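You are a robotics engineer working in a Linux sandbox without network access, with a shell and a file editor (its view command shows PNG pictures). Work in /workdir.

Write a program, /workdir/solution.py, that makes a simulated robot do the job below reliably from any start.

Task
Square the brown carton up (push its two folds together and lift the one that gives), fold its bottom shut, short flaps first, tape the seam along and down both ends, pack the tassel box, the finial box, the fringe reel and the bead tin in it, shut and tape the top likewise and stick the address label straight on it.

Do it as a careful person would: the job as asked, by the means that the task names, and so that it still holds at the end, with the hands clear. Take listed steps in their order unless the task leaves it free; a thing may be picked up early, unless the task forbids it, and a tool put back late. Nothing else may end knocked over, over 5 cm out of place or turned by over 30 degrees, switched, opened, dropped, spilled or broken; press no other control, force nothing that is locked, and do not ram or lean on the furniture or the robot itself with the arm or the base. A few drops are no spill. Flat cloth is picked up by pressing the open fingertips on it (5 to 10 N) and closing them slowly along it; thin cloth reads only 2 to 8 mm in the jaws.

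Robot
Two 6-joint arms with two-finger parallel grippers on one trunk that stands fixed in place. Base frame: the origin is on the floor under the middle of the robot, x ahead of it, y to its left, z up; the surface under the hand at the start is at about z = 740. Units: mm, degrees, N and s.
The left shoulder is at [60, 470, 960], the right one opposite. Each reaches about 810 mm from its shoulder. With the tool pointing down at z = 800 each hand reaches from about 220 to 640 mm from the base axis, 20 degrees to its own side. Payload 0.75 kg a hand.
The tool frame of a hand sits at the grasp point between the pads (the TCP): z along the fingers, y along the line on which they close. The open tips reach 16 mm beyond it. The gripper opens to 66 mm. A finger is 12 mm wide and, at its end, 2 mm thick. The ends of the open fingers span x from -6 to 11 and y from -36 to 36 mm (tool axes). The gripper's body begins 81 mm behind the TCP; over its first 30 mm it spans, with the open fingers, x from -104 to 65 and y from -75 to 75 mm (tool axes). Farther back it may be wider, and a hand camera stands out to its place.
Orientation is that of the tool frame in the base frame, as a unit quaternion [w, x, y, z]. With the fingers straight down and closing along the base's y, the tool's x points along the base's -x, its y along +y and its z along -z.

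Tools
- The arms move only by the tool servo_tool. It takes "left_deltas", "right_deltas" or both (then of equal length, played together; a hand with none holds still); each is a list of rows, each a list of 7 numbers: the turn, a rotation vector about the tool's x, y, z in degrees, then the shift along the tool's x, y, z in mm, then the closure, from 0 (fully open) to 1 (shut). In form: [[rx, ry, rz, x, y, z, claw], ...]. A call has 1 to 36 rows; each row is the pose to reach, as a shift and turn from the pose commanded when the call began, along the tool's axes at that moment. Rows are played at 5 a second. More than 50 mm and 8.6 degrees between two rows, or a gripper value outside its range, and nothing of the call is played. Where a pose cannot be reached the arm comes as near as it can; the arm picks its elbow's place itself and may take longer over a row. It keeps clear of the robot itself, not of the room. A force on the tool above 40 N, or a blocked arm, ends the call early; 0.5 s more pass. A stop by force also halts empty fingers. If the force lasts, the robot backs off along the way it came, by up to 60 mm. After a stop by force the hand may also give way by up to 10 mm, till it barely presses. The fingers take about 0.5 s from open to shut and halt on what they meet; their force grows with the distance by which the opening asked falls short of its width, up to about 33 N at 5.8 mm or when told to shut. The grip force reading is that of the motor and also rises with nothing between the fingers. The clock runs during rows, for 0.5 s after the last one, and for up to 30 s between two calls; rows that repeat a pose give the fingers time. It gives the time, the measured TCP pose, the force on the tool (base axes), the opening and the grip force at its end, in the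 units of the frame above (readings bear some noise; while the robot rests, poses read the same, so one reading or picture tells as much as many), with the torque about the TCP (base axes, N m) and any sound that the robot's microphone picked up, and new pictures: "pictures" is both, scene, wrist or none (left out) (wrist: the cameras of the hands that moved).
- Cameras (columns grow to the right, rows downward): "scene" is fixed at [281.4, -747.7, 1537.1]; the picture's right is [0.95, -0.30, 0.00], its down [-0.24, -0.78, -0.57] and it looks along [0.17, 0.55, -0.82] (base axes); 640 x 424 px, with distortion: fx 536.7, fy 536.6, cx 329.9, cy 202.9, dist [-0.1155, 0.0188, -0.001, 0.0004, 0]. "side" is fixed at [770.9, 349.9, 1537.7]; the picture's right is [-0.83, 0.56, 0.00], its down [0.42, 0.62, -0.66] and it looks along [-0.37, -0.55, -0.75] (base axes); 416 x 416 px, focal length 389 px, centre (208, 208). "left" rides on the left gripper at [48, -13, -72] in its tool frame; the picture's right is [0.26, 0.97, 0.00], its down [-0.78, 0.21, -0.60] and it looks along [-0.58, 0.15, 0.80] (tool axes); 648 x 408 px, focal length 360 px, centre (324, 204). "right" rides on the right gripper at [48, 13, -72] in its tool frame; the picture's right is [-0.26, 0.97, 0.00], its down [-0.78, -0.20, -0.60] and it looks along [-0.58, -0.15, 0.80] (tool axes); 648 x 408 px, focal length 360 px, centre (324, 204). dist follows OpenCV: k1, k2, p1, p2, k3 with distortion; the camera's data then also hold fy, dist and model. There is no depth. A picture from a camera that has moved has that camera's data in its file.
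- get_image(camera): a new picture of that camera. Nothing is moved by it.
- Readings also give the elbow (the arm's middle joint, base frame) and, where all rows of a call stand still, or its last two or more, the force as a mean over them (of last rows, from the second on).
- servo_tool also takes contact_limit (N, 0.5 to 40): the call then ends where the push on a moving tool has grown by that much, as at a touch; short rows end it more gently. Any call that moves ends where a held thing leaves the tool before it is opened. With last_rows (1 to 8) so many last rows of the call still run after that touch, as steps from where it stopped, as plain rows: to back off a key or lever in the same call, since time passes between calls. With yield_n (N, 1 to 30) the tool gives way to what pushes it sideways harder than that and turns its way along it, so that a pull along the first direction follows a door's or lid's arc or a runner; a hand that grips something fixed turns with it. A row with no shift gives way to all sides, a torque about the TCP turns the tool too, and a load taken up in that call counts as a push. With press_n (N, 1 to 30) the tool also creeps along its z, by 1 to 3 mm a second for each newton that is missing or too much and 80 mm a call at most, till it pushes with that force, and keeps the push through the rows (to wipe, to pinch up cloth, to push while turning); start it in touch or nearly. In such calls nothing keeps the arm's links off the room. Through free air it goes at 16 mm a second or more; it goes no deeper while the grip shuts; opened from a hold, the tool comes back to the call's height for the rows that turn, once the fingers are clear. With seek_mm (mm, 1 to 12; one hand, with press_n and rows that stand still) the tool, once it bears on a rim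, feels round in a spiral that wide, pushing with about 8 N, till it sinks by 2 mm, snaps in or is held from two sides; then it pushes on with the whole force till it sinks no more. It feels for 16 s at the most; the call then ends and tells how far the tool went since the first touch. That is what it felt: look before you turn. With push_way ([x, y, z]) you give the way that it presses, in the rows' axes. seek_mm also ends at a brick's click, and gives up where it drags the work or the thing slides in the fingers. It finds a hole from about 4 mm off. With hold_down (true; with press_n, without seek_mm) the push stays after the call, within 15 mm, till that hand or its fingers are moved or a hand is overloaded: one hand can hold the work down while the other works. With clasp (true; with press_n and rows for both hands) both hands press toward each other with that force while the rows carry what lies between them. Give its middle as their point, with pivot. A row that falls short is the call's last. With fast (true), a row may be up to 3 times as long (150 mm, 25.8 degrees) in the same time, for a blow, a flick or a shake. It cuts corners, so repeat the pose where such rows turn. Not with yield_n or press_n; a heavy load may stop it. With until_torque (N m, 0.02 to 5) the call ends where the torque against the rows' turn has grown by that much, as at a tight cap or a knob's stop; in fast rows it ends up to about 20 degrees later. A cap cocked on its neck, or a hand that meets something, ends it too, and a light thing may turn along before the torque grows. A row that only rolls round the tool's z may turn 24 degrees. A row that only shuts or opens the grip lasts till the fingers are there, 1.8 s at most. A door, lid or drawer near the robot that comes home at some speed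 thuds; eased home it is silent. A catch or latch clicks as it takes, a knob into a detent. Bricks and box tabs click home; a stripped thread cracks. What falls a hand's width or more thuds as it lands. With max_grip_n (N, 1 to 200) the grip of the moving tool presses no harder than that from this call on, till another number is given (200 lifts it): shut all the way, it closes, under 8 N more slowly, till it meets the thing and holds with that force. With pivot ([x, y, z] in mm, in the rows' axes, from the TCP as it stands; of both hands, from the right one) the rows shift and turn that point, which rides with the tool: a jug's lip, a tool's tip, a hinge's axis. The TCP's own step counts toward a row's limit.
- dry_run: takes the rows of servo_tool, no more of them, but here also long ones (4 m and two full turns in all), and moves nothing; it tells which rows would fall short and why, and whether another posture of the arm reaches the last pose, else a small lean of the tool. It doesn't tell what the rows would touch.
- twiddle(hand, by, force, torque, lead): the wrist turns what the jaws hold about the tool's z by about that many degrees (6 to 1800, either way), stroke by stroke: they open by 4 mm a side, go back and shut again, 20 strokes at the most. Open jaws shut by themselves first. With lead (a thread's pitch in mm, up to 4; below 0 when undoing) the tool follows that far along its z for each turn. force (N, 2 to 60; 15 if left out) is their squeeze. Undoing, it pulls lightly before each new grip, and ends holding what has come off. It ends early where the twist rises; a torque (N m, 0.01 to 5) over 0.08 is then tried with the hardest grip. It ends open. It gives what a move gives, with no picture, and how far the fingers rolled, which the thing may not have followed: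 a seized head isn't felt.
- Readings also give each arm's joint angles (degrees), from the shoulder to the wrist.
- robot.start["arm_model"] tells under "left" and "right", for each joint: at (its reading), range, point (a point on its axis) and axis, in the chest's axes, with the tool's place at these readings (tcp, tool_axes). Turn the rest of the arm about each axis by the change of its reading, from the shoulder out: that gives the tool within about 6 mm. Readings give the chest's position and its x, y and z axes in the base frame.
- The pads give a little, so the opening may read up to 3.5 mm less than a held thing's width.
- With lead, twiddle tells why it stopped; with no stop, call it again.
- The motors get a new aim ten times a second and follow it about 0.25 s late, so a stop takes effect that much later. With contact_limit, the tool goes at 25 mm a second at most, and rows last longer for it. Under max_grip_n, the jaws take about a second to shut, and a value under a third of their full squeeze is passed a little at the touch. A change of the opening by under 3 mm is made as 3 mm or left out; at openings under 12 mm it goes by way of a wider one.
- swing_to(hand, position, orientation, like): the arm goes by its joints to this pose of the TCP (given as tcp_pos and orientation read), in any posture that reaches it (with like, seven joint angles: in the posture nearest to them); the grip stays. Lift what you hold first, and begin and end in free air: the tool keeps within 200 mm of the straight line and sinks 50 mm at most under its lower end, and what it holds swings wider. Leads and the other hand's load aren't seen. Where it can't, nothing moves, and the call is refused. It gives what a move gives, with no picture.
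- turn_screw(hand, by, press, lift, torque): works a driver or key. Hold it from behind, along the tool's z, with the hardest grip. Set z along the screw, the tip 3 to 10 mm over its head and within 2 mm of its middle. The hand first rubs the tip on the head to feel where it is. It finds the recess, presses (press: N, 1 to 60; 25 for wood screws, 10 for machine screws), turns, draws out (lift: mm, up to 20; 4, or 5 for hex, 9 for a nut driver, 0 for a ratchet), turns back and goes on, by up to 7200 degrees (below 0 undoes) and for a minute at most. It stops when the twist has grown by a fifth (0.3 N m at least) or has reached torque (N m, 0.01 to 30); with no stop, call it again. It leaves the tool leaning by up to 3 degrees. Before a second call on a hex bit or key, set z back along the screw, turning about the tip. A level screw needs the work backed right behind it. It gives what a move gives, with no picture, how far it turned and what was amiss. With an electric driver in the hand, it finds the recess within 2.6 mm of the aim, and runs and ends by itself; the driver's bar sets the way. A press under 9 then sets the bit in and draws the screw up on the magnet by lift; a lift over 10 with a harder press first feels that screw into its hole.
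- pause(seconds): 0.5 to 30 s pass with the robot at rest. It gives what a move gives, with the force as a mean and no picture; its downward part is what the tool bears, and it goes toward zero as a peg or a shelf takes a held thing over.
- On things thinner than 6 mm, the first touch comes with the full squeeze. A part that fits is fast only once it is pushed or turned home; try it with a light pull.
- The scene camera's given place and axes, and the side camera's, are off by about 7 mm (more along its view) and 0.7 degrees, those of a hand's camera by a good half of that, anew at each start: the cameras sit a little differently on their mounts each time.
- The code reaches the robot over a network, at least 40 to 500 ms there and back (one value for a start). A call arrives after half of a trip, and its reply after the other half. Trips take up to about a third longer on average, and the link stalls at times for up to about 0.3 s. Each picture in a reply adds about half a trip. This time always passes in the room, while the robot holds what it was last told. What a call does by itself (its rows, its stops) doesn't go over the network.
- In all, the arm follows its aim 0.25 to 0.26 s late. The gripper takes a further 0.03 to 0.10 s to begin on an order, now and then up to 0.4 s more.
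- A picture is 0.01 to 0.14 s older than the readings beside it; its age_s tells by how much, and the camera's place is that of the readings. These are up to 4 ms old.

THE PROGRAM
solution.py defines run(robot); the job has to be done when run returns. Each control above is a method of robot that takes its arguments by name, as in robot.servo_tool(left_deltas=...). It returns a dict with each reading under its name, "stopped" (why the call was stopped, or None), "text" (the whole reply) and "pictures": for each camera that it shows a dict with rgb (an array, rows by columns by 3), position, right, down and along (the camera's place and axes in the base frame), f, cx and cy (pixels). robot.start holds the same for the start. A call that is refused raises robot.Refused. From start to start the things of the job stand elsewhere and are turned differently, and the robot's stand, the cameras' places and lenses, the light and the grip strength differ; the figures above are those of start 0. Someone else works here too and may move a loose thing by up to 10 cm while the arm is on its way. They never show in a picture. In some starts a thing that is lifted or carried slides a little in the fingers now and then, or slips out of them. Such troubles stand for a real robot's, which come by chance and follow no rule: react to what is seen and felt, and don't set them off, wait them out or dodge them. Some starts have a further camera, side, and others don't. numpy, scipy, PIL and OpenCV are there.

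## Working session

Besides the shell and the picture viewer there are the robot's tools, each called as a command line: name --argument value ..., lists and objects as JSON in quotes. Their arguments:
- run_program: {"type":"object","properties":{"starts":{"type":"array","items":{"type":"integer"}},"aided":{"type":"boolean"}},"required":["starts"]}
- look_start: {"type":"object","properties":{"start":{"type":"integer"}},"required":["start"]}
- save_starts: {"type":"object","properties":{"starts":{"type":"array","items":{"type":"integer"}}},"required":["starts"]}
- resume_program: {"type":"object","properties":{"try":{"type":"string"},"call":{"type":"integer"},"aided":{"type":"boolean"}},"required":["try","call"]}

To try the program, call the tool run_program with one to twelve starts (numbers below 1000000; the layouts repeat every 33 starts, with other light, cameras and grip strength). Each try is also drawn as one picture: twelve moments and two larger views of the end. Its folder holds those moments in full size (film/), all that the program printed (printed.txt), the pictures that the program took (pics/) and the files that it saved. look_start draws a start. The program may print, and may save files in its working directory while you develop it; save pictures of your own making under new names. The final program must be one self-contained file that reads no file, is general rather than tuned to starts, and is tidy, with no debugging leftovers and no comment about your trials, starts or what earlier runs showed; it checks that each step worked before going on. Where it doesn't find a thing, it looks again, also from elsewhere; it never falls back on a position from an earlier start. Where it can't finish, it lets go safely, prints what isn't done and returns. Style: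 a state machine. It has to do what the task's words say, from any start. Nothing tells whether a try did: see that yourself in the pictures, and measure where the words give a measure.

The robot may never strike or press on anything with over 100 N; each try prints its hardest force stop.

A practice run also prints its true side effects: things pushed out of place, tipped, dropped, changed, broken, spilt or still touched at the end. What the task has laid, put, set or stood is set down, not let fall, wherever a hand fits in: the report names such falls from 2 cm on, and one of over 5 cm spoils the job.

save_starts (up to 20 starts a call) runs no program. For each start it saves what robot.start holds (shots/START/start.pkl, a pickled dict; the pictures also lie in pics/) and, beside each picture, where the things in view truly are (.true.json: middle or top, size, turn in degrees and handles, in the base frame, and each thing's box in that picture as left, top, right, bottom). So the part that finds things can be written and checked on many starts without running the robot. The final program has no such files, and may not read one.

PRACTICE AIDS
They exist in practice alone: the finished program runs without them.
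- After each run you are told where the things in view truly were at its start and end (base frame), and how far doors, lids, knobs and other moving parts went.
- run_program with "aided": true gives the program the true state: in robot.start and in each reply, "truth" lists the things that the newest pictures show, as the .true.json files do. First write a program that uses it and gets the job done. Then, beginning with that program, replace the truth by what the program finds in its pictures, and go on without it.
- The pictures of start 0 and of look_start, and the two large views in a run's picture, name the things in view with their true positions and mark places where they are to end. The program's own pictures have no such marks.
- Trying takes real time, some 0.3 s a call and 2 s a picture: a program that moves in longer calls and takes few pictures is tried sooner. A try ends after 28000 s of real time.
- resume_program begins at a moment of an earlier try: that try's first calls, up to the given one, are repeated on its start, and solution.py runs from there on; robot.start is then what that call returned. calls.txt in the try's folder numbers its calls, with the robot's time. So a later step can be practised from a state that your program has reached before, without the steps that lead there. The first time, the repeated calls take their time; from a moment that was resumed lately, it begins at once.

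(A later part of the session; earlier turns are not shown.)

```bash
cd /workdir; cat src/10_geometry.py src/20_arms.py
```

```text
import re
from itertools import product

import cv2
import numpy as np
from scipy.ndimage import map_coordinates
from scipy.optimize import least_squares
from scipy.spatial.transform import Rotation

# ---------------------------------------------------------------- geometry

TABLE = 740.0
HANDS = ("left", "right")
UP = np.array([0.0, 0.0, 1.0])


def vec(*values):
    return np.array(values, float)


def unit(v):
    return np.asarray(v, float) / np.linalg.norm(v)


def wrap(angle, period=360.0):
    return (angle + period / 2) % period - period / 2


def cos_sin(angle):
    return np.cos(np.radians(angle)), np.sin(np.radians(angle))


def heading(angle):
    return vec(*cos_sin(angle), 0)


def azimuth(v):
    return np.degrees(np.arctan2(v[1], v[0]))


def rot_x(angle):
    c, s = cos_sin(angle)
    return np.array([[1, 0, 0], [0, c, -s], [0, s, c]])


def rot_y(angle):
    c, s = cos_sin(angle)
    return np.array([[c, 0, s], [0, 1, 0], [-s, 0, c]])


def rot_z(angle):
    c, s = cos_sin(angle)
    return np.array([[c, -s, 0], [s, c, 0], [0, 0, 1]])


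def turn(rotvec):
    return cv2.Rodrigues(np.radians(np.asarray(rotvec, float)))[0]


def rotvec_of(matrix):
    return np.degrees(Rotation.from_matrix(matrix).as_rotvec())


def from_quaternion(q):
    return Rotation.from_quat([q[1], q[2], q[3], q[0]]).as_matrix()


def to_quaternion(matrix):
    x, y, z, w = Rotation.from_matrix(matrix).as_quat()
    return [float(w), float(x), float(y), float(z)]


def axes_zy(z, y):
    """Axes with the given z, and y as near to the given one as it can be."""
    z = unit(z)
    y = unit(np.asarray(y, float) - z * np.dot(y, z))
    return np.column_stack([np.cross(y, z), y, z])


def aim(towards, lean, roll=0.0):
    """Tool axes: fingers down, leaning towards an azimuth, then rolled."""
    return rot_z(towards) @ rot_y(180 - lean) @ rot_z(roll)


class Pose:
    """A place and axes; poses chain with @ and map points by being called."""

    def __init__(self, p, R=None):
        self.p = np.array(p, float)
        self.R = np.eye(3) if R is None else R

    def __matmul__(self, other):
        return Pose(self.p + self.R @ other.p, self.R @ other.R)

    def __call__(self, points):
        return np.asarray(points, float) @ self.R.T + self.p

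    def inverse(self):
        return Pose(-self.R.T @ self.p, self.R.T)

    def shifted(self, by):
        return Pose(self.p + by, self.R)

    def blend(self, other, t, about=(0, 0, 0)):
        """Part of the way to another pose; the point `about` goes straight."""
        axes = self.R @ turn(t * rotvec_of(self.R.T @ other.R))
        return Pose((1 - t) * self(about) + t * other(about) - axes @ about, axes)

    def apart(self, other):
        return np.linalg.norm(other.p - self.p), np.linalg.norm(rotvec_of(self.R.T @ other.R))

    @property
    def yaw(self):
        return azimuth(self.R[:, 0])


class Box:
    """A block round a pose, given by its half sizes."""

    def __init__(self, pose, half):
        self.pose, self.half = pose, vec(*half)

    def distance(self, points):
        """How far points lie outside; below 0 inside."""
        over = np.abs((points - self.pose.p) @ self.pose.R) - self.half
        return np.linalg.norm(np.maximum(over, 0), axis=-1) + np.minimum(over.max(-1), 0)


class Trouble(Exception):
    """A step did not work."""
# ---------------------------------------------------------------- arms

UPPER_ARM = vec(60, 0, 300)
FOREARM = 300.0
HAND_LENGTH = 199.7
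TIP = 16.0
OPENING = 66.0
JOINT_LOW = vec(-175, -104, 11.3, -175, -105, -175)
JOINT_HIGH = vec(175, 70, 178, 175, 126, 175)
STRAIGHT = 10.0  # degrees of wrist bend, under which its two rolls cannot be told apart
GIVE = vec(0.3, 0.162, 0.165, 0.9, 0.62, 2.6)  # degrees that a joint yields to one N m
DRAG = vec(0.22, 0.55, 0.40, 0.11, 0.07, 0.27)  # degrees that it trails by its friction
HAND_BALLS = np.array([(0, 0, -180, 42), (0, 0, -140, 42), (-45, 0, -108, 36), (-78, 0, -108, 36), (44, 0, -84, 34),
                       *((0, y, -96, 26) for y in (-58, -20, 20, 58))])  # x, y, z, radius
FINGER_BALLS = np.array([(0, 1, 10, 7), (0, 4, -10, 10), (0, 7, -35, 15), (0, 10, -62, 19)])
MARGIN = 30.0  # kept from everything on the way through free air


class Way:
    """A waypoint of one hand; what is left out stays, except the push, which ends."""

    def __init__(self, pose=None, gap=None, push=(0, 0, 0)):
        self.pose, self.gap, self.push = pose, gap, vec(*push)


def tip_at(point, axes):
    """The TCP pose that has the fingertips at a point."""
    return Pose(vec(*point) - TIP * axes[:, 2], axes)


class Arm:
    """One arm: its kinematics, the errors of its readings and what it was last told."""

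    def __init__(self, name):
        self.name = name
        self.side = 1 if name == "right" else -1
        self.shoulder = vec(60, -470 * self.side, 960)
        self.errors = np.zeros(15)  # joint zeros, base shift, camera shift, camera turn
        self.read = self.sent = self.goal = None
        self.gap = self.gap_goal = OPENING
        self.force = np.zeros(3)
        self.push = np.zeros(3)
        self.trail = np.zeros(6)
        self.load = (0.0, np.zeros(3))  # weight in N and its place in the tool's axes
        self.point = vec(0, 0, TIP)  # where the hand, or what it holds, pushes
        self.carried = np.zeros((0, 4))  # balls round what it holds

    def chain(self, q):
        """Joint axes, points on them and the TCP pose of the ideal arm."""
        s = self.side
        base = rot_z(s * q[0])
        elbow = self.shoulder + base @ rot_y(q[1]) @ UPPER_ARM
        fore = base @ rot_y(q[1] + q[2])
        wrist = elbow + FOREARM * fore[:, 2]
        rolled = fore @ rot_z(s * q[3])
        tool = rolled @ rot_y(q[4]) @ rot_z(s * q[5])
        axes = np.array([s * UP, base[:, 1], base[:, 1], s * fore[:, 2], rolled[:, 1], s * tool[:, 2]])
        points = np.array([self.shoulder, self.shoulder, elbow, wrist, wrist, wrist])
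        return axes, points, Pose(wrist + HAND_LENGTH * tool[:, 2], tool)

    def forward(self, q):
        return self.chain(q)[2]

    def inverse(self, pose, near=None):
        """Joint angles of the ideal arm; beyond its reach, those of the stretched arm."""
        s = self.side
        w = pose.p - HAND_LENGTH * pose.R[:, 2] - self.shoulder
        upper = np.linalg.norm(UPPER_ARM)
        kink = np.degrees(np.arctan2(UPPER_ARM[0], UPPER_ARM[2]))
        c = (w @ w - upper ** 2 - FOREARM ** 2) / (2 * upper * FOREARM)
        bend = np.arccos(np.clip(c, -1, 1))
        lift = np.arctan2(np.hypot(w[0], w[1]), w[2])
        lift -= np.arctan2(FOREARM * np.sin(bend), upper + FOREARM * np.cos(bend))
        yaw, q2, q3 = azimuth(w), np.degrees(lift) - kink, np.degrees(bend) + kink
        m = (rot_z(yaw) @ rot_y(q2 + q3)).T @ pose.R
        q4, q6 = azimuth(m[:, 2]), azimuth((-m[2, 0], m[2, 1]))
        q5 = np.degrees(np.arccos(np.clip(m[2, 2], -1, 1)))
        both = [vec(s * yaw, q2, q3, s * q4, q5, s * q6),
                vec(s * yaw, q2, q3, s * wrap(q4 + 180), -q5, s * wrap(q6 + 180))]
        if near is None:
            return min(both, key=lambda q: abs(q[3]))
        for q in both:
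            q[[3, 5]] = near[[3, 5]] + wrap(q[[3, 5]] - near[[3, 5]])
        return min(both, key=lambda q: np.abs(q - near).sum())

    def true_pose(self, q, errors=None):
        errors = self.errors if errors is None else errors
        return self.forward(q + errors[:6]).shifted(errors[6:9])

    def joints_for(self, pose, near=None):
        """The joint readings at which the tool truly has this pose."""
        zeros = self.errors[:6]
        return self.inverse(pose.shifted(-self.errors[6:9]), None if near is None else near + zeros) - zeros

    def room(self, q):
        """Degrees left to the nearest joint limit; not over 0 if the arm is stretched out."""
        return min((q + self.errors[:6] - JOINT_LOW).min(), (q - JOINT_LOW).min(), (JOINT_HIGH - q).min())

    def postures(self, poses):
        """For each way of holding the wrist, the joint angles along a path of poses."""
        plain = self.joints_for(poses[0])
        flipped = plain * vec(1, 1, 1, 1, -1, 1) + vec(0, 0, 0, 180, 0, 180)
        flipped[[3, 5]] = wrap(flipped[[3, 5]])
        tracks = []
        for q in (plain, flipped):
            track = []
            for pose in poses:
                q = self.joints_for(pose, q)
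                track.append(q)
            tracks.append(np.array(track))
        return tracks

    def track_room(self, track):
        """Degrees left to the limits along a track; a wrist that rolls fast counts as a limit."""
        jerk = np.abs(np.diff(track[:, 3], prepend=track[0, 3])).max()
        return min(min(self.room(q) for q in track), 100 - jerk)

    def best_track(self, poses):
        """The roomier posture; of two with room enough, the nearer."""
        return max(self.postures(poses), key=lambda t: min(self.track_room(t), 20) - np.abs(t[0] - self.goal).max() / 100)

    def hover(self, q, height):
        """Joint angles that have the fingertips higher up, with the wrist held as it is."""
        def miss(bends):
            tip = self.true_pose(np.r_[q[0], bends, q[3:]])((0, 0, TIP)) - target
            return [tip[2], tip @ heading(self.side * q[0]) / 2, (bends[1] - q[2]) / 10]

        if height <= 0:
            return q
        target = self.true_pose(q)((0, 0, TIP)) + height * UP
        return np.r_[q[0], least_squares(miss, q[1:3], bounds=((-100, min(25, q[2] - 1)), (90, 180))).x, q[3:]]

    def balls(self, q):
        """Middles and radii of balls that cover the forearm, the hand and what it holds."""
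        _, points, tool = self.chain(q + self.errors[:6])
        finger = FINGER_BALLS + vec(0, self.gap_goal / 2, 0, 0)
        hand = np.vstack([HAND_BALLS, finger, finger * vec(1, -1, 1, 1), self.carried])
        middles = np.vstack([np.linspace(points[2], points[3], 7), tool(hand[:, :3])]) + self.errors[6:9]
        return middles, np.r_[np.full(7, 38), hand[:, 3]]

    @property
    def pose(self):
        return self.true_pose(self.read)

    @property
    def aimed(self):
        return self.true_pose(self.goal)

    def command_for(self, q, trail, push):
        """The pose to ask for, so that the soft joints come to q and press with the push."""
        axes, points, tool = self.chain(q)
        shoulder, elbow, wrist = points[1:4]
        loads = [(1, -7.85 * UP, shoulder + 0.65 * (elbow - shoulder)),
                 (2, -3.14 * UP, elbow + 0.35 * (wrist - elbow)),
                 (3, -3.92 * UP, elbow + 0.85 * (wrist - elbow)),
                 (4, -1.08 * UP, wrist + 45 * tool.R[:, 2]),
                 (5, -5.40 * UP, wrist + tool.R @ vec(-12, 0, 105)),
                 (5, -self.load[0] * UP, tool(self.load[1])),
                 (5, -push, tool(self.point))]
        torque = np.zeros(6)
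        for last, force, place in loads:
            torque[:last + 1] += np.sum(np.cross(place - points, force) * axes, axis=1)[:last + 1] / 1000
        return self.forward(q - GIVE * torque + DRAG * trail)


class Robot:
    """Moves the hands along true poses in the base frame."""

    def __init__(self, link):
        self.link = link
        self.arms = {name: Arm(name) for name in HANDS}
        self.left, self.right = self.arms["left"], self.arms["right"]
        self.heard = []
        self.things = {"table": Box(Pose((500, 0, TABLE - 100)), (2000, 2000, 100)),
                       "platform": Box(Pose((0, 0, 783)), (215, 700, 50))}
        self.note(link.start)
        for arm in self.arms.values():
            arm.goal = arm.read

    def note(self, reply):
        for name, arm in self.arms.items():
            if name + "_tcp_pos" in reply:
                pose = Pose(reply[name + "_tcp_pos"], from_quaternion(reply[name + "_orientation"]))
                joints = np.delete(vec(*reply[name + "_joint angles"]), 2)
                arm.read, arm.read_pose = joints, pose
                arm.gap, arm.force = reply[name + "_finger_gap"], vec(*reply[name + "_ft_force"])
        self.heard += re.findall(r"\w+", " ".join(re.findall(r"heard: (.*)", reply["text"])))
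        return reply

    def swing(self, arm, q):
        """Goes by the joints through free air; also settles what the commanded pose is."""
        pose = arm.command_for(q, np.zeros(6), np.zeros(3))
        try:
            reply = self.link.swing_to(hand=arm.name, position=pose.p.tolist(), orientation=to_quaternion(pose.R),
                                       like=np.insert(q, 2, 0).tolist())
        except self.link.Refused as why:
            raise Trouble(f"the {arm.name} arm cannot swing: {why}")
        self.note(reply)
        arm.sent, arm.goal, arm.trail, arm.push = pose, q, np.zeros(6), np.zeros(3)
        if reply["stopped"]:
            arm.sent, arm.goal = arm.read_pose, arm.read
            raise Trouble(reply["stopped"])

    def plan(self, legs, speed, spin):
        """Rows of (joints, gap, push) for each hand that the legs name."""
        arms = [arm for arm in self.arms.values() if any(arm.name in leg for leg in legs)]
        now = {arm.name: (arm.goal, arm.gap_goal, arm.push) for arm in arms}
        rows = []
        for leg in legs:
            count, ends = leg.get("rows", 1), {}
            for arm in arms:
                q, gap, push = now[arm.name]
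                way = leg.get(arm.name, Way(push=push))
                start = arm.true_pose(q)
                target = start if way.pose is None else way.pose
                by_joints = not isinstance(target, Pose)
                if by_joints:
                    track = [arm.true_pose(q + t * (target - q)) for t in np.linspace(0, 1, 9)]
                    shift, angle = 8 * np.max([a.apart(b) for a, b in zip(track, track[1:])], axis=0)
                else:
                    shift, angle = start.apart(target)
                count = max(count, 5 * shift / leg.get("speed", speed), 5 * angle / leg.get("spin", spin))
                ends[arm.name] = (start, target, by_joints, gap if way.gap is None else way.gap, way.push)
            count = int(np.ceil(count - 1e-6))
            begin = dict(now)
            for t in np.arange(1, count + 1) / count:
                for arm in arms:
                    start, target, by_joints, gap, push = ends[arm.name]
                    q0, gap0, push0 = begin[arm.name]
                    if by_joints:
                        q = q0 + t * (target - q0)
                    else:
                        q = arm.joints_for(start.blend(target, t, arm.point), now[arm.name][0])
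                    if (q < JOINT_LOW - 4).any() or (q > JOINT_HIGH + 2).any():
                        raise Trouble(f"the {arm.name} arm cannot reach {np.round(arm.true_pose(q).p)}")
                    now[arm.name] = (q, gap0 + t * (gap - gap0), push0 + t * (push - push0))
                rows.append(dict(now))
        return arms, rows

    def commands(self, arms, rows):
        """The poses and gaps to ask for, in steps that one row of the servo can take."""
        steps, before = [], {arm.name: (arm.sent, arm.gap_goal) for arm in arms}
        for row in rows:
            after = {}
            for arm in arms:
                q, gap, push = row[arm.name]
                arm.trail = np.clip(arm.trail + (q - arm.goal) / (0.5 * DRAG), -1, 1)
                arm.goal, arm.gap_goal, arm.push = q, gap, push
                after[arm.name] = (arm.command_for(q, arm.trail, push), gap)
            shift, angle = np.max([before[name][0].apart(after[name][0]) for name in after], axis=0)
            count = int(max(shift / 48, angle / 8.3)) + 1
            steps += [{name: (before[name][0].blend(pose, (i + 1) / count), gap) for name, (pose, gap) in after.items()}
                      for i in range(count)]
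            before = after
        return steps

    def move(self, *legs, speed=200.0, spin=37.0, may_stop=False, **options):
        """Plays legs of the form {hand: Way}; a Way holds a pose or joint angles."""
        arms, rows = self.plan(legs, speed, spin)
        steps = self.commands(arms, rows)
        for first in range(0, len(steps), 36):
            deltas = {}
            for arm in arms:
                origin = arm.sent.inverse()
                deltas[arm.name + "_deltas"] = lines = []
                for arm.sent, gap in (step[arm.name] for step in steps[first:first + 36]):
                    delta = origin @ arm.sent
                    lines.append([*rotvec_of(delta.R).tolist(), *delta.p.tolist(),
                                  float(np.clip(1 - gap / OPENING, 0, 1))])
            reply = self.note(self.link.servo_tool(**deltas, **options))
            if reply["stopped"]:
                for arm in arms:
                    arm.sent, arm.goal, arm.push = arm.read_pose, arm.read, np.zeros(3)
                    arm.gap_goal = OPENING * (1 - deltas[arm.name + "_deltas"][-1][-1])
                if not may_stop:
                    raise Trouble(reply["stopped"])
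                break
        return reply

    def clearance(self, arm, q, other_q=None, leave_out=()):
        """The least gap from an arm to the things in the room and to the other arm, if its joints are given."""
        middles, radii = arm.balls(q)
        gaps = [box.distance(middles) for name, box in self.things.items() if name not in leave_out]
        if other_q is not None:
            theirs, their_radii = (self.right if arm is self.left else self.left).balls(other_q)
            gaps.append((np.linalg.norm(middles[:, None] - theirs, axis=2) - their_radii).min(1))
        return (np.min(gaps, axis=0) - radii).min()

    def shortfall(self, routes):
        """By how much routes that are played together come too near to anything, except about their ends."""
        tracks = {name: np.vstack([np.linspace(a, b, 8 + 24 * (i == 2)) for i, (a, b) in enumerate(zip(route, route[1:]))])
                  for name, route in routes.items()}
        worst = 0.0
        for name, track in tracks.items():
            arm, other = self.arms[name], HANDS[name == "left"]
            others = tracks.get(other, [self.arms[other].goal] * len(track))
            gaps = vec(*(self.clearance(arm, q, other_q) for q, other_q in zip(track, others)))
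            places = np.array([arm.forward(q).p for q in track])
            needed = [np.interp(np.linalg.norm(places - places[end], axis=1), (130, 230), (min(gaps[end] - 5, MARGIN), MARGIN))
                      for end in (0, -1)]
            worst = max(worst, (np.minimum(*needed) - gaps).max())
        return worst

    def route(self, arm, end):
        """Joint angles on a way up, across and down that is no higher than need be."""
        routes = []
        for level in (TABLE, 830, 900, 980, 1060, 1140, 1220):
            rise, fall = (level - arm.true_pose(q)((0, 0, TIP))[2] for q in (arm.goal, end))
            route = [arm.goal, arm.hover(arm.goal, rise / 2), arm.hover(arm.goal, rise),
                     arm.hover(end, fall), arm.hover(end, fall / 2), end]
            routes.append((self.shortfall({arm.name: route}), route))
            if routes[-1][0] == 0:
                break
        return min(routes, key=lambda pair: pair[0])[1]

    def travel(self, **paths):
        """Takes each hand through free air to the start of its path, in a posture that suits the whole path."""
        ways = {name: [way if isinstance(way, Way) else Way(way) for way in path] for name, path in paths.items()}
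        self.reach({name: Way(self.arms[name].best_track([way.pose for way in path])[0], path[0].gap)
                    for name, path in ways.items()})

    def reach(self, leg):
        """Goes to joint angles; the servo cannot pass a straight wrist, so that bit is swung."""
        routes = {name: self.route(self.arms[name], way.pose) for name, way in leg.items()}
        if len(routes) > 1 and self.shortfall(routes) > 5:
            for name in sorted(routes, key=lambda name: self.shortfall({name: routes[name]})):
                self.reach({name: leg[name]})
            return
        if self.shortfall(routes) > MARGIN - 5:
            raise Trouble(f"no free way for the {' and '.join(routes)} hand")
        legs = [{name: Way(route[i], leg[name].gap if i > 2 else None) for name, route in routes.items()
                 if i == 5 or (route[i] != route[i - 1]).any()} for i in range(1, 6)]
        before, beyond = {}, {}
        for name, (_, _, start, end, _, _) in routes.items():
            if start[4] * end[4] < 0 or min(abs(start[4]), abs(end[4])) < STRAIGHT - 1:
                span = end[4] - start[4] or 1e-3
                first, last = np.clip(sorted((bend - start[4]) / span for bend in (-STRAIGHT, STRAIGHT)), 0, 1)
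                beyond[name] = start + last * (end - start)
                before[name] = Way(start + first * (end - start), leg[name].gap)
        if beyond:
            self.move(*filter(None, legs[:2]), {**legs[2], **before})
            for name, q in beyond.items():
                self.swing(self.arms[name], q)
            legs = legs[2:]
        self.move(*filter(None, legs))

    def go(self, arm, *ways, **options):
        return self.move(*({arm.name: way if isinstance(way, Way) else Way(way)} for way in ways), **options)

    def set_gap(self, arm, gap, rows=3, **options):
        return self.move({arm.name: Way(gap=gap, push=arm.push)}, {"rows": rows}, **options)
```

```bash
cd /workdir; cat src/40_carton.py src/50_tape.py
```

```text
# ---------------------------------------------------------------- handling the carton
# The carton's frame: origin amid the walls, x to the left wall, y to the back wall, z to the top.
# The seam's frame: origin amid the upper opening at the long flaps' hinges, x along the seam, z up.

LENGTH, WIDTH, CARD, FLAP = 240.0, 170.0, 3.5, 85.0  # inside measures; the card's thickness
LONG_HINGE, SHORT_HINGE = 51.0, 47.0  # from the walls' middle
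CLASP = 18.0  # N
CRADLE = 22.0  # degrees from the carton's length at which a hand meets a corner


def seam_of(carton):
    return Pose(carton.p + LONG_HINGE * UP, rot_z(carton.yaw))


def raised(way, by):
    return Way(way.pose.shifted(by * UP), gap=way.gap)


def place_carton(robot, carton, top=FLAP, bottom=0.0):
    """Tells the robot where the carton stands, with so much of its flaps standing out at either opening."""
    half = (LENGTH / 2 + CARD, WIDTH / 2 + CARD, LONG_HINGE + (top + bottom) / 2)
    robot.things["carton"] = Box(carton @ Pose((0, 0, (top - bottom) / 2)), half)


def carry_carton(robot, start, end, height, way, styles, force, say=None):
    """Takes the carton between both hands from one pose to the other; each hand holds in the style that suits it."""
    def worth(arm, style):
        track = arm.best_track([way(arm, carton, 0, *style) for carton in (start, *between[::2], end)])
        free = min(robot.clearance(arm, q, leave_out=("carton",)) for q in track)
        measures = vec(arm.track_room(track), 0.7 * free, np.abs(track[:, 4]).min() - 5)
        return min(*measures, 15) + np.minimum(measures, 40).sum() / 100

    def both(carton, push=0.0, out=0.0, **pace):
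        poses = {name: way(arm, carton, out, *chosen[name]) for name, arm in robot.arms.items()}
        across = unit(poses["right"]((0, 0, TIP)) - poses["left"]((0, 0, TIP)))
        return {"left": Way(poses["left"], OPENING, push * across), "right": Way(poses["right"], OPENING, -push * across), **pace}

    shift, angle = start.apart(end)
    between = [start.blend(end, t) for t in np.linspace(0, 1, int(max(angle / 5.5, shift / 14)) + 2)]
    between = [Pose((*carton.p[:2], height), carton.R) for carton in between]
    chosen = {name: max(styles, key=lambda style: worth(arm, style)) for name, arm in robot.arms.items()}
    carrying = [both(carton, force) for carton in between]
    if say: print(chosen,[worth(a,chosen[n]) for n,a in robot.arms.items()])
    robot.travel(**{name: [leg[name] for leg in (both(start, out=25), *carrying, both(end))] for name in HANDS})
    legs=[both(start, speed=40), both(start, force, rows=3), both(between[0], force, speed=80), *carrying[1:],
               both(end.shifted(min(height - end.p[2], 15) * UP), force, speed=100), both(end, force, speed=30),
               both(end, rows=3), both(end, out=25, speed=50)]
    if say:
        for a,b in ((0,-4),): robot.move(*legs[a:b]); say(str(b))
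        legs=legs[-4:]
    robot.move(*legs)


def turn_carton(robot, start, end, twists, spot, say=None):
    """Clasps the carton at a spot (y, z) of its end walls, lifts it and turns it about its length.

    Only fingers that are nearly square to the wall bear on their rubber; the twists are about the carton's x.
    """
    def way(arm, carton, out, roll, twist):
        point = (-arm.side * (LENGTH / 2 + CARD + 1 + out), *spot)
        downward = (carton.R @ rot_x(twist))[2, 2]
        return carton @ tip_at(point, rot_x(twist) @ aim(90 - 90 * arm.side, 90 - 12 * downward, roll))

    carry_carton(robot, start, end, 925, way, list(product((0, 180), twists)), CLASP, say)


def slide_carton(robot, start, end, force, say=None):
    """Cradles two opposite corners of the standing carton between open fingers and slides it over the table."""
    def way(arm, carton, out, pitch, roll):
        hand = Pose(carton.p + 22 * UP, rot_z(carton.yaw + 90 + 90 * arm.side))
        c, s = cos_sin(CRADLE)
        corner = vec(LENGTH / 2 + CARD, -WIDTH / 2 - CARD, 0)
        point = corner + OPENING / 2 * vec(-s, c, 0) + (out + 6 * cos_sin(pitch)[1]) * heading(-CRADLE)
        return hand @ tip_at(point, aim(180 - CRADLE, 90 - pitch, roll))

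    carry_carton(robot, start, end, start.p[2], way, list(product((15, 24, 32), (0, 180))), force, say)


def flap_way(seam, inward, angle, radius, axes, off, gap, push=0.0, along=0.0):
    """Fingertips on the outside of the flap that folds towards the azimuth `inward` of the seam's frame."""
    n = heading(inward)
    hinge = -n * LENGTH / 2 + (SHORT_HINGE - LONG_HINGE) * UP if inward % 180 == 0 else -n * WIDTH / 2
    c, s = cos_sin(angle)
    outward = s * UP - c * n
    point = hinge + radius * (s * n + c * UP) + (CARD + off) * outward + vec(along, 0, 0)
    return Way(seam @ tip_at(point, axes), gap=gap, push=-push * seam.R @ outward)


def play(robot, legs, **options):
    """Travels to the first leg and plays the others."""
    robot.travel(**{name: [leg[name] for leg in legs if name in leg] for name in HANDS if name in legs[0]})
    return robot.move(*legs[1:], **options)


def fold_short_flaps(robot, seam):
    """Bends both short flaps right down inside, so that they spring back to about level."""
    def both(angle, off=None, push=1.0):
        lean = np.interp(angle, (60, 90, 168), (35, 30, 1))
        off = np.interp(angle, (60, 168), (3, 6)) if off is None else off
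        push *= np.interp(angle, (0, 25, 110, 168), (0, 3, 4, 7))
        return {"left": flap_way(seam, 180, angle, 50, aim(180, lean), off, 20, push),
                "right": flap_way(seam, 0, angle, 50, aim(0, lean, 180), off, 20, push)}

    above = {name: raised(way, 75) for name, way in both(0, 35).items()}
    down = [both(angle) for angle in (*range(0, 166, 15), 168)]
    robot.travel(**{name: [above[name], *(leg[name] for leg in down)] for name in HANDS})
    robot.move(both(0, 20))
    robot.move(*down, speed=50, spin=20)
    robot.move(*(both(angle, push=0) for angle in range(150, 44, -15)),
               {name: raised(way, 70) for name, way in both(45).items()}, speed=90)


def long_way(seam, name, angle, radius=66, push=0.0, off=4.0):
    """The left hand folds the long flap on the far side, the right hand the near one."""
    inward, towards = (90, 155) if name == "left" else (-90, -25)
    return flap_way(seam, inward, angle, radius, aim(towards, 55), off, 0, push)


def hold_way(seam, height, gap, push=0.0):
    """The left fingertips astride the seam, on both long flaps."""
    return Way(seam @ tip_at((50, 0, height + 7), aim(180, 40)), gap=gap, push=-push * UP)


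def fold_long_flaps(robot, seam, say=lambda t: None):
    """Starts each long flap while the other hand backs the carton up, low on its flap; then folds both flat."""
    def both(left, right):
        return {"left": long_way(seam, "left", *left), "right": long_way(seam, "right", *right)}

    above = {name: raised(long_way(seam, name, 0, off=25), 60) for name in HANDS}
    first = [both((0, 36, 0), (0, 66, 0)), both((4, 36, 5), (10, 66, 5)), both((8, 36, 9), (20, 66, 9)),
             both((8, 36, 8), (35, 66, 9)), both((6, 36, 6), (50, 66, 9)), both((4, 36, 3), (60, 66, 9))]
    second = [both((0, 66, 0), (45, 36, 5)), both((10, 66, 5), (45, 36, 8)), both((20, 66, 9), (45, 36, 12)),
              both((35, 66, 9), (45, 36, 11)), both((50, 66, 9), (50, 45, 10))]
    flat = [both((angle, 66, 9), (angle, 66, 9)) for angle in (62, 76, 90)]
    robot.travel(left=[above["left"], *(leg["left"] for leg in first + flat), hold_way(seam, 0, 34)],
                 right=[above["right"], *(leg["right"] for leg in first + flat)])
    robot.move(both((0, 36, 0, 15), (0, 66, 0, 15)))
    robot.move(*first, speed=45); say('first')
    robot.move(*second, speed=45); say('second')
    robot.move(*flat, speed=45); say('flat')
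    robot.go(robot.left, *(long_way(seam, "left", angle, push=push) for angle, push in ((70, 5), (45, 0), (30, 0))),
             hold_way(seam, 70, OPENING), speed=90)
    robot.go(robot.left, hold_way(seam, 45, OPENING), hold_way(seam, 20, 50, 5), hold_way(seam, 0, 34, 10), speed=50)
    right = long_way(seam, "right", 90)
    robot.move({"left": hold_way(seam, 0, 34, 22), "right": right, "rows": 4},
               {"right": Way(right.pose.shifted(seam.R @ vec(-70, 30, 100)))})
# ---------------------------------------------------------------- the tape gun
# The gun's frame, as it lies on its side: x to the nose, z up.

ROLLER = vec(141.5, -50.5, 0)
ROLLER_RADIUS = 12.0
GUN_WEIGHT = 4.5
HANDLE_HOLD = (-42, -17, -11)


def gun_grip(arm, gun):
    """The hand's pose in the gun's frame and the joints for it, with the wrist bent the way that taping needs."""
    for lean, twist in ((lean, twist) for lean in (36, 43, 29, 50) for twist in (0, 3, -3, 6, -6)):
        tracks = arm.postures([gun @ tip_at(HANDLE_HOLD, aim(twist, lean, 180))])
        q = max((track[0] for track in tracks), key=lambda q: q[4])
        if q[4] > 15 and arm.room(q) > 5:
            return tip_at(HANDLE_HOLD, aim(0, lean, 180)), q
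    raise Trouble("the tape gun is out of reach")


def take_gun(robot, gun):
    arm = robot.right
    grip, q = gun_grip(arm, gun)
    robot.reach({"right": Way(arm.hover(q, 200), OPENING)})
    robot.go(arm, *(arm.hover(q, height) for height in (120, 60, 25, 0)), speed=120)
    robot.set_gap(arm, 0, rows=5)
    arm.load, arm.point = (GUN_WEIGHT, grip.inverse()((10, 0, 0))), grip.inverse()(ROLLER)
    robot.go(arm, *(arm.hover(q, height) for height in (25, 60, 120, 250)), speed=120)
    return grip, q


def roller_way(seam, grip, x, z, tilt, normal=0.0, press=0.0, pull=0.0):
    """The roller's axis at x, z from the middle of the shut face, the handle `tilt` over the way it goes."""
    c, s = cos_sin(tilt)
    axes = np.array([[-c, -s, 0], [0, 0, 1], [-s, c, 0]])
    gun = Pose(vec(x, -3, z + CARD / 2) - axes @ ROLLER, axes)
    c, s = cos_sin(normal)
    return Way(seam @ gun @ grip, push=seam.R @ (press * vec(c, 0, -s) + pull * vec(s, 0, c)))


def steady_way(seam, height, push=0.0, brace=0.0):
    """The left fingertips on the far long flap, out of the gun's way."""
    return Way(seam @ tip_at((75, -62, height + 7), aim(125, 48)), gap=20, push=seam.R @ vec(brace, 0, -push))


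def tape_seam(robot, seam, grip, say=lambda t: None):
    """One strip: up the right end, along the seam and down the left end, where lifting the gun cuts it.

    The gun twists in the fingers unless it pushes lengthwise, so it is turned in the air at each edge.
    """
    def roller(*spec):
        return roller_way(seam, grip, *spec)

    left, right = robot.left, robot.right
    wall, leg, top = LENGTH / 2 + CARD + ROLLER_RADIUS, -60, ROLLER_RADIUS
    robot.travel(right=[roller(-175, 90, 110), roller(-wall, leg, 132), roller(0, top, 80), roller(wall, leg, 28)])
    robot.go(right, roller(-165, 0, 125), roller(-150, leg, 132))
    robot.heard.clear()
    holding = left.pose((0, 0, TIP))
    robot.move({"right": roller(-wall, leg, 132)},
               {"right": roller(-wall, leg, 132, 0, 11), "rows": 4},
               {"right": roller(-wall, 0, 144, 0, 11)}, speed=30); say('wall')
    robot.move({"right": roller(-126, 14, 144, 0, 5)},
               {"right": roller(-116, 26, 138)}, speed=30); say('edge')
    along = seam.R[:, 0]
    seam = seam.shifted(along * 0.6 * np.clip((left.pose((0, 0, TIP)) - holding) @ along, -12, 12))
    robot.go(right, roller(-112, 27, 84), roller(-111, 23, 84)); say('air')
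    robot.move({"right": roller(-111, top, 84, 90, 6), "rows": 5}, {"rows": 2},
               {"right": roller(-10, top, 80, 90, 6, 1)}, speed=40); say('mid')
    longer = (seam.inverse() @ right.pose @ grip.inverse())(ROLLER)[2] - top - CARD / 2
    grip = grip.shifted(vec(-np.clip(longer, -6, 6), 0, 0))
    robot.go(left, hold_way(seam, 30, 34), steady_way(seam, 30), steady_way(seam, 0), speed=100)
    robot.move({"left": steady_way(seam, 0, 22), "rows": 3}, {"right": roller(110, top, 78, 90, 7, 1)},
               {"right": roller(128, 9, 78, 90, 7, 1)}, {"right": roller(146, 6, 78)}, speed=40); say('far')
    robot.go(right, roller(146, -4, 18)); say('air')
    robot.move({"right": roller(wall, -4, 18), "rows": 2},
               {"right": roller(wall, -4, 18, 180, 11), "left": steady_way(seam, 0, 22, 2), "rows": 5}, {"rows": 2}, speed=30); say('touch')
    robot.move({"right": roller(wall, leg, 28, 180, 11)}, {"rows": 2}, speed=30); say('down')
    unbroken = "rip" in robot.heard and "snap" not in robot.heard
    robot.move({"right": roller(148, leg + 5, 32), "left": steady_way(seam, 0, 10), "rows": 3},
               {"right": roller(168, -20, 45)}, {"right": roller(165, 45, 55)}, {"right": roller(90, 110, 70)},
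               {"right": roller(-20, 140, 85), "left": steady_way(seam, 80)}, speed=120)
    return unbroken


def return_gun(robot, q):
    arm = robot.right
    robot.reach({"right": Way(arm.hover(q, 250))})
    robot.go(arm, *(arm.hover(q, height) for height in (120, 60, 25)), speed=120)
    robot.go(arm, arm.hover(q, 0), speed=30)
    arm.load, arm.point = (0.0, np.zeros(3)), vec(0, 0, TIP)
    robot.move({"right": Way(gap=OPENING), "rows": 4})
    robot.go(arm, *(arm.hover(q, height) for height in (25, 60, 120, 200)), speed=120)
```

```bash
cd /workdir; cat src/60_goods.py dev/dev.py dev/g.py dev/e3.py dry.py
```

```text
# ---------------------------------------------------------------- the goods
# A good's place: origin amid its foot, x along its length.

GOODS = {"tassel box": (90, 48, 30), "finial box": (75, 45, 35), "fringe reel": (54, 54, 38), "bead tin": (54, 54, 34)}
GENTLE_GRIP, FULL_GRIP = 12, 200
HOLD_DEPTH = 25.0  # how far the fingertips reach down a good's sides
HOLD_LEAN = 15.0
FLOOR = TABLE + 2 * CARD


def note_good(robot, name, place):
    size = vec(*GOODS[name])
    robot.things[name] = Box(place @ Pose((0, 0, size[2] / 2)), size / 2)


def good_way(name, place, above=0.0, gap=None, tilt=0.0):
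    return Way(place @ tip_at((0, 0, GOODS[name][2] - HOLD_DEPTH + above), aim(0, HOLD_LEAN + tilt)), gap=gap)


def grip_turns(name):
    """The turns about the vertical in which the hand can take a good."""
    length, width, _ = GOODS[name]
    return range(0, 360, 180 if length > width else 15)


def best_grip(robot, name, place):
    """The good's place, turned so that the fingers are clear of its neighbours and the wrist has room."""
    arm = robot.left

    def worth(turned):
        tracks = arm.postures([good_way(name, turned, above).pose for above in (0, 60)])
        track = max(tracks, key=lambda track: track[0][4])
        gap = min(robot.clearance(arm, track[0], robot.right.goal, leave_out=(name, "table")), 15)
        return min(arm.track_room(track), 15) + 2 * gap - abs(wrap(turned.yaw + 60)) / 30

    return max((place @ Pose((0, 0, 0), rot_z(angle)) for angle in grip_turns(name)), key=worth)


def pick(robot, name, place):
    """Takes a good with the left hand and lifts it a little; tells whether it is held."""
    arm = robot.left
    length, width, height = GOODS[name]
    place = best_grip(robot, name, place)
    robot.travel(left=[good_way(name, place, 50, OPENING), good_way(name, place)])
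    robot.go(arm, good_way(name, place), speed=70)
    robot.move({"left": Way(gap=0)}, {"rows": 5}, max_grip_n=GENTLE_GRIP)
    robot.things.pop(name, None)
    robot.go(arm, good_way(name, place, 60), speed=100)
    arm.carried = np.array([(x, 0, TIP - HOLD_DEPTH + height / 2, width * 0.6) for x in (-length / 4, length / 4)])
    return abs(arm.gap - width) < 6


def let_go(robot, gap):
    robot.left.carried = np.zeros((0, 4))
    robot.left.gap_goal = robot.left.gap
    robot.move({"left": Way(gap=gap)}, {"rows": 3}, max_grip_n=FULL_GRIP)


def put(robot, name, place):
    arm = robot.left
    place = best_grip(robot, name, place)
    robot.travel(left=[good_way(name, place, 50), good_way(name, place)])
    robot.move({"left": good_way(name, place, 10), "speed": 100}, {"left": good_way(name, place, -2), "speed": 30})
    let_go(robot, OPENING)
    robot.go(arm, good_way(name, place, 50), speed=100)
    note_good(robot, name, place)


def shove(robot, floor, side, start, end, gap, say):
    """Pushes a box to a long wall with the back of an opening finger; the hand's body keeps to the middle."""
    def way(across, height, gap):
        axes = rot_x(np.degrees(np.arctan2(across, 112))) @ aim(0, HOLD_LEAN)
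        return Way(floor @ tip_at((0, side * across, height), rot_z(0) @ axes if side > 0 else rot_x(-2 * np.degrees(np.arctan2(across, 112))) @ axes), gap=gap)

    robot.go(robot.left, way(0, 50, None), way(start, 50, 0), speed=60); say('over')
    robot.move({"left": way(start, 12, 0), "speed": 70}); say('down')
    robot.move({"left": way((start + end) / 2, 12, gap / 2), "rows": 5}); say('half')
    robot.move({"left": way(end, 12, gap), "rows": 5}, {"rows": 1}); say('pushed')
    robot.move({"left": way(0, 50, 40), "speed": 70})


def stow(robot, name, carton, say):
    """Sets the good that is held into the carton.

    The boxes go along the long walls and the round goods on one another between them,
    which leaves the short flaps room to be bent down inside.
    """
    arm = robot.left
    floor = Pose((*carton.p[:2], FLOOR), rot_z(carton.yaw + 180))
    length, width, _ = GOODS[name]
    side = {"tassel box": 1, "finial box": -1}.get(name, 0)
    level = {"fringe reel": -CARD, "bead tin": GOODS["fringe reel"][2] - CARD}.get(name, 0)
    place = floor @ Pose((0, 5 * side if side else -1.5, level))
    column = [good_way(name, place, above, tilt=above * 0.07) for above in np.linspace(215 - level, 12, 5)]
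    robot.travel(left=column)
    robot.go(arm, *column[1:], speed=90); say('in')
    robot.go(arm, good_way(name, place, -2), speed=30); say('set')
    let_go(robot, arm.gap + 12); say('open')
    if side:
        shove(robot, floor, side, 5 - width / 2 - 10, WIDTH / 2 - width - 34, 52, say)
    robot.go(arm, *(Way(way.pose) for way in column[-2::-1]), speed=120); say('out')
# ---------------------------------------------------------------- dev helpers
import pickle, os, json
np.set_printoptions(precision=1,suppress=True,linewidth=200)
class Spy:
    "counts calls, keeps truth"
    def __init__(s,r): s.r=r; s.start=r.start; s.Refused=r.Refused; s.n=0; s.truth={}; s.fresh=set(); s.see(r.start); s.log=[]
    def see(s,r):
        if r.get('pictures'): s.fresh|={t['name'] for t in r.get('truth',[])}
        for t in r.get('truth',[]): s.truth[t['name']]=t
    def __getattr__(s,k):
        def f(**kw):
            s.n+=1; r=getattr(s.r,k)(**kw); s.see(r); s.last=r
            ex=[l for l in r['text'].split('\n') if not l.startswith(('time','left_','right_','chest','right joints','left joints','stops so far','taken'))]
            if ex: print('   !',s.n,k,[e[:170] for e in ex])
            return r
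        return f
class Dev:
    def __init__(s,robot,state=None,cal=None):
        s.spy=Spy(robot); s.mem={}
        if state:
            import glob
            st=pickle.load(open(glob.glob(f'/workdir/runs/{state[0]:03d}_*/st{state[1]}.pkl')[0],'rb')); s.spy.n=state[1]; s.spy.truth={**st['truth'],**s.spy.truth}; s.mem=st['mem']
            s.r=Robot.__new__(Robot); s.r.link=s.spy; s.r.heard=[]; s.r.things={'table':Box(Pose((500,0,640)),(2000,2000,100)),'platform':Box(Pose((0,0,783)),(215,700,50)),**unpack(st.get('things',{}))}; s.r.arms={h:Arm(h) for h in HANDS}; s.r.left,s.r.right=s.r.arms['left'],s.r.arms['right']
            for h in HANDS: s.r.arms[h].__dict__.update(unpack(st['arms'][h]))
            s.mem=unpack(s.mem)
        else:
            s.r=Robot(s.spy)
            if cal is not None:
                C=json.load(open('/workdir/dev/cal.json'))[str(cal)]
                for h in HANDS: s.r.arms[h].errors=vec(*C[h])
            for a in s.r.arms.values(): s.r.swing(a,a.read)
    @property
    def T(s): return s.spy.truth
    def save(s,tag=''):
        pickle.dump({'arms':{h:pack(a.__dict__) for h,a in s.r.arms.items()},'truth':s.spy.truth,'mem':pack(s.mem),'things':pack(s.r.things)},open(f'st{s.spy.n}.pkl','wb')); print('== checkpoint',s.spy.n,tag)
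    def show(s,hs=HANDS,tag=''):
        for h in hs:
            a=s.r.arms[h]; print(f'[{s.spy.n}] {tag} {h[0]} tip',a.pose((0,0,TIP)),'err',a.pose.p-a.aimed.p,rotvec_of(a.pose.R@a.aimed.R.T),'F',a.force,'gap',a.gap,'j',a.read.round().astype(int))
    def pic(s,*cams,tag=None):
        out=[]
        for c in cams:
            p=s.spy.get_image(camera=c)['pictures'][c]; out.append(p)
            cv2.imwrite(f'd{s.spy.n:04d}_{c}_{tag or ""}.jpg',p['rgb'][:,:,::-1],[1,95])
        if tag is not None: s.carton(tag)
        return out
    def carton(s,tag=''):
        T=s.T; fr=s.spy.fresh; c=T.get('brown carton',{}); i=T.get('brown carton inside',{})
        o=' '.join(''.join(w[0] for w in n[13:].replace(' flap','').split())+f"={t['now']:.0f}" for n,t in sorted(T.items()) if 'now' in t and n in fr and n.startswith('brown'))
        print(f'[{s.spy.n}] {tag} F',*((c.get('centre'),c.get('yaw'),c.get('tilt')) if 'brown carton' in fr else '?'),'in',i.get('top'),i.get('yaw'),o); s.spy.fresh=set()
def pack(x):
    if isinstance(x,dict): return {k:pack(v) for k,v in x.items()}
    if isinstance(x,(list,tuple)): return type(x)(pack(v) for v in x)
    if type(x).__module__==Pose.__module__ and hasattr(x,'__dict__') and not callable(getattr(x,'__func__',None)): return {'__cls':type(x).__name__,'d':pack(x.__dict__)}
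    return x
def unpack(x):
    if isinstance(x,dict):
        if '__cls' in x:
            o=globals()[x['__cls']].__new__(globals()[x['__cls']]); o.__dict__.update(unpack(x['d'])); return o
        return {k:unpack(v) for k,v in x.items()}
    if isinstance(x,(list,tuple)): return type(x)(unpack(v) for v in x)
    return x
def gun(d):
    g=d.T['red tape gun']; return {k:g[k] for k in ('centre','yaw','tilt','handles')}
def gun_at(p,az,phi):
    u=heading(az); c,s=cos_sin(phi); R=np.column_stack([-(c*u+s*UP),-s*u+c*UP,np.cross(UP,u)]); return Pose(vec(*p)-R@ROLLER,R)
def frame(d):
    i=d.T['brown carton inside']; C=Pose(vec(*i['top'])*vec(1,1,0),rot_z(i['yaw']+90)); return Pose(C((45,0,0)),C.R)
def lying(C,theta):
    c,s=cos_sin(theta); return C@Pose((0,-85*c,TABLE+2+83*s),np.array([[0,0,1],[1,0,0],[0,1,0.]]))
def cl(K,s,beta=0,out=0,push=0,dy=0,dz=0,flip=1,gap=66):
    c,sn=cos_sin(beta); ax=axes_zy((-s*c,0,sn),(0,flip,0))
    return Way(K@tip_at((s*(123.5+6*abs(sn)+out),dy,dz),ax),gap=gap,push=-s*push*K.R[:,0])
def two(K,**k): return {'left':cl(K,1,**k),'right':cl(K,-1,**k)}
def fold_tip(S,az,a,r=55,lean=35,roll=0,off=0,side=0,gap=None,push=0):
    "S: frame at the middle of the opening (z=long hinge level), x along seam; az: inward direction of the flap in S"
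    n=heading(az); short=az%180==0; h=-n*(120 if short else 85)+(-4*UP if short else 0); c,s=cos_sin(a); o=-c*n+s*UP
    return Way(S@tip_at(h+r*(s*n+c*UP)+(3.5+off)*o+side*np.cross(UP,n),aim(az,lean,roll)),gap=gap,push=-push*S.R@o)
def long_tip(S,sg,a,x,axes,r=55,off=0,shift=0,gap=None,push=0):
    "long flap on the side sg*y of S; axes in S; shift: TCP ahead of the touching tip"
    n=vec(0,-sg,0); c,s=cos_sin(a); o=-c*n+s*UP
    return Way(S@tip_at(vec(x,0,0)-85*n+r*(s*n+c*UP)+(3.5+off)*o+shift*n,axes),gap=gap,push=-push*S.R@o)
def up(w,z): return Way(w.pose.shifted(z*UP),gap=w.gap)
def felt(a):
    "force that the tip exerts, from the joints' deflection"
    ax,pts,tool=a.chain(a.goal); J=np.cross(ax,tool((0,0,TIP))-pts)/1000; w=1/DRAG
    return a.push+np.linalg.lstsq((J*GIVE[:,None])*w[:,None],(a.goal-a.read)*w,rcond=None)[0]
def frc(d,tag=''): print(f'[{d.spy.n}] {tag}',*[f'{h[0]} err {a.pose((0,0,TIP))-a.aimed((0,0,TIP))} felt {felt(a)}' for h,a in d.r.arms.items()])
def gun_true(d):
    g=d.T['red tape gun']; return vec(*g['centre']),vec(*g['handles'][0])
def gun_report(d,tag,cams=('scene',)):
    if hasattr(d,"dry"): return
    R=d.r.right; d.pic(*cams,tag=tag); G=R.pose@d.mem['grip'].inverse(); A=R.aimed@d.mem['grip'].inverse(); S=d.mem['S']; c,h=gun_true(d)
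    print('     roller',S.inverse()(G(ROLLER)),'aim',S.inverse()(A(ROLLER)),'slip',G.inverse()(c),G.inverse()(h)-vec(-94,-17,0),'F',R.force,'gap',R.gap,[ (n,t.get('centre'),t.get('size')) for n,t in d.T.items() if 'tape' in n and 'gun' not in n])
def gun_report(d,tag,cams=('side',)):
    if hasattr(d,"dry"): return
    R=d.r.right; d.pic(*cams,tag=None); G=R.pose@d.mem['grip'].inverse(); A=R.aimed@d.mem['grip'].inverse(); S=d.mem['S']; c,h=gun_true(d)
    v=G.inverse()(h)-G.inverse()(c); a=azimuth(-v)-azimuth((94,17)); b=np.degrees(np.arcsin(v[2]/95.5)); T=G@Pose(G.inverse()(c),rot_z(a)@rot_y(b)); T_=d.T; i=T_['brown carton inside']
    print(f'[{d.spy.n}]',tag,'roller true',S.inverse()(T(ROLLER)),'hand',S.inverse()(G(ROLLER)),'aim',S.inverse()(A(ROLLER)),'pry %.0f %.0f'%(a,b),'F',S.R.T@R.force,'gap',R.gap,'in',i['top'],i['yaw'],[round(T_['brown carton '+n+' flap']['now']) for n in ('front bottom','back bottom')],[n for n in T_ if 'tape' in n and 'gun' not in n])
def setK(d,K,**fl): d.mem.update(K=K,th=90,held=0,fl=fl)
def up_(C,az,z=876): return Pose((*C,z),rot_z(az)@rot_x(180))
def trueK(d,K):
    if hasattr(d,'dry'): return K
    i=d.T['brown carton inside']; return up_(i['top'][:2],i['yaw']+180)
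def look_at(arm,target,towards,lean,dist):
    "tool pose whose camera looks at target from dist, view direction aim(towards,lean)"
    s=arm.side; along=unit((-.58,-.15*s,.8)); right=unit((-.26*s,.97,0)); cam=Pose((48,13*s,-72),np.column_stack([right,np.cross(along,right),along]))
    A=aim(towards,lean); view=Pose(vec(*target)-dist*A[:,2],A@rot_z(90)@rot_x(-18))
    return view@cam.inverse()
P_=lambda x,y,z,az,ro:Pose((x,y,z),rot_z(az)@rot_x(ro))
def true_good(d,n):
    t=d.T[n]; return Pose((*t['centre'][:2],TABLE),rot_z(t['yaw']))
def true_up(d,K):
    if hasattr(d,'dry'): return K
    i=d.T['brown carton inside']; y=K.yaw+wrap(i['yaw']-K.yaw,180); return Pose((*i['top'][:2],K.p[2]),rot_z(y-K.yaw)@K.R)
def goods(d): print('   ',[(n[:4],d.T[n]['centre'],d.T[n]['yaw'],d.T[n]['tilt']) for n in GOODS])
def run(robot):
    d=Dev(robot,state=(49,235)); r=d.r; L,R=r.left,r.right; E=d.mem['K']=true_up(d,d.mem['K']); place_carton(r,E)
    def say(t):
        if hasattr(d,'dry'): return
        d.pic('side',tag=None); F=Pose((*E.p[:2],747),rot_z(E.yaw+180)).inverse(); i=d.T['brown carton inside']
        print(d.spy.n,t,'tip',F(L.pose((0,0,TIP))),'rail',F(L.pose((0,0,-96))),'gap',L.gap,'cart',F(i['top'])[:2],i['yaw'],*[f"{n[:4]} {F(d.T[n]['centre'])} {d.T[n]['yaw']:.0f} {d.T[n]['tilt']}" for n in GOODS if d.T[n]['centre'][1]<100 and n in d.spy.fresh]); d.spy.fresh=set()
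    r.travel(right=[tip_at((400,-400,950),aim(45,20))])
    for n in GOODS:
        print(n,pick(r,n,true_good(d,n)),L.gap); stow(r,n,E,say if 'box' in n else lambda t:say(t) if t in('set','out') else 0); d.save(); E=d.mem['K']=true_up(d,E); place_carton(r,E)
    d.pic('side','left',tag='packed')
    d.mem['held']=1; P=P_(400,-140,793,131,0); slide_carton(r,E,P,4); d.pic('side',tag='slid'); goods(d); d.mem['K']=E=true_up(d,P); place_carton(r,E); d.save()
# dry.py files... : runs the experiment offline with the clearance model
import sys,glob,os
src=''.join(open(f).read()+'\n' for f in sorted(glob.glob('/workdir/src/[1-8]*.py'))+['/workdir/dev/dev.py','/workdir/dev/col.py']+[a for a in sys.argv[1:] if a.endswith('.py')])
open('/tmp/dry_src.py','w').write(src); exec(compile(src,'/tmp/dry_src.py','exec'))
_init=Dev.__init__
def init(s,*a,**k):
    global D
    _init(s,*a,**k); offline(s); D=s
Dev.__init__=init
try: run(FakeLink())
except Trouble as e: print('TROUBLE',e)
idx=[int(a) for a in sys.argv[1:] if not a.endswith('.py')]
if idx: draw([D.frames[i] for i in idx])
```

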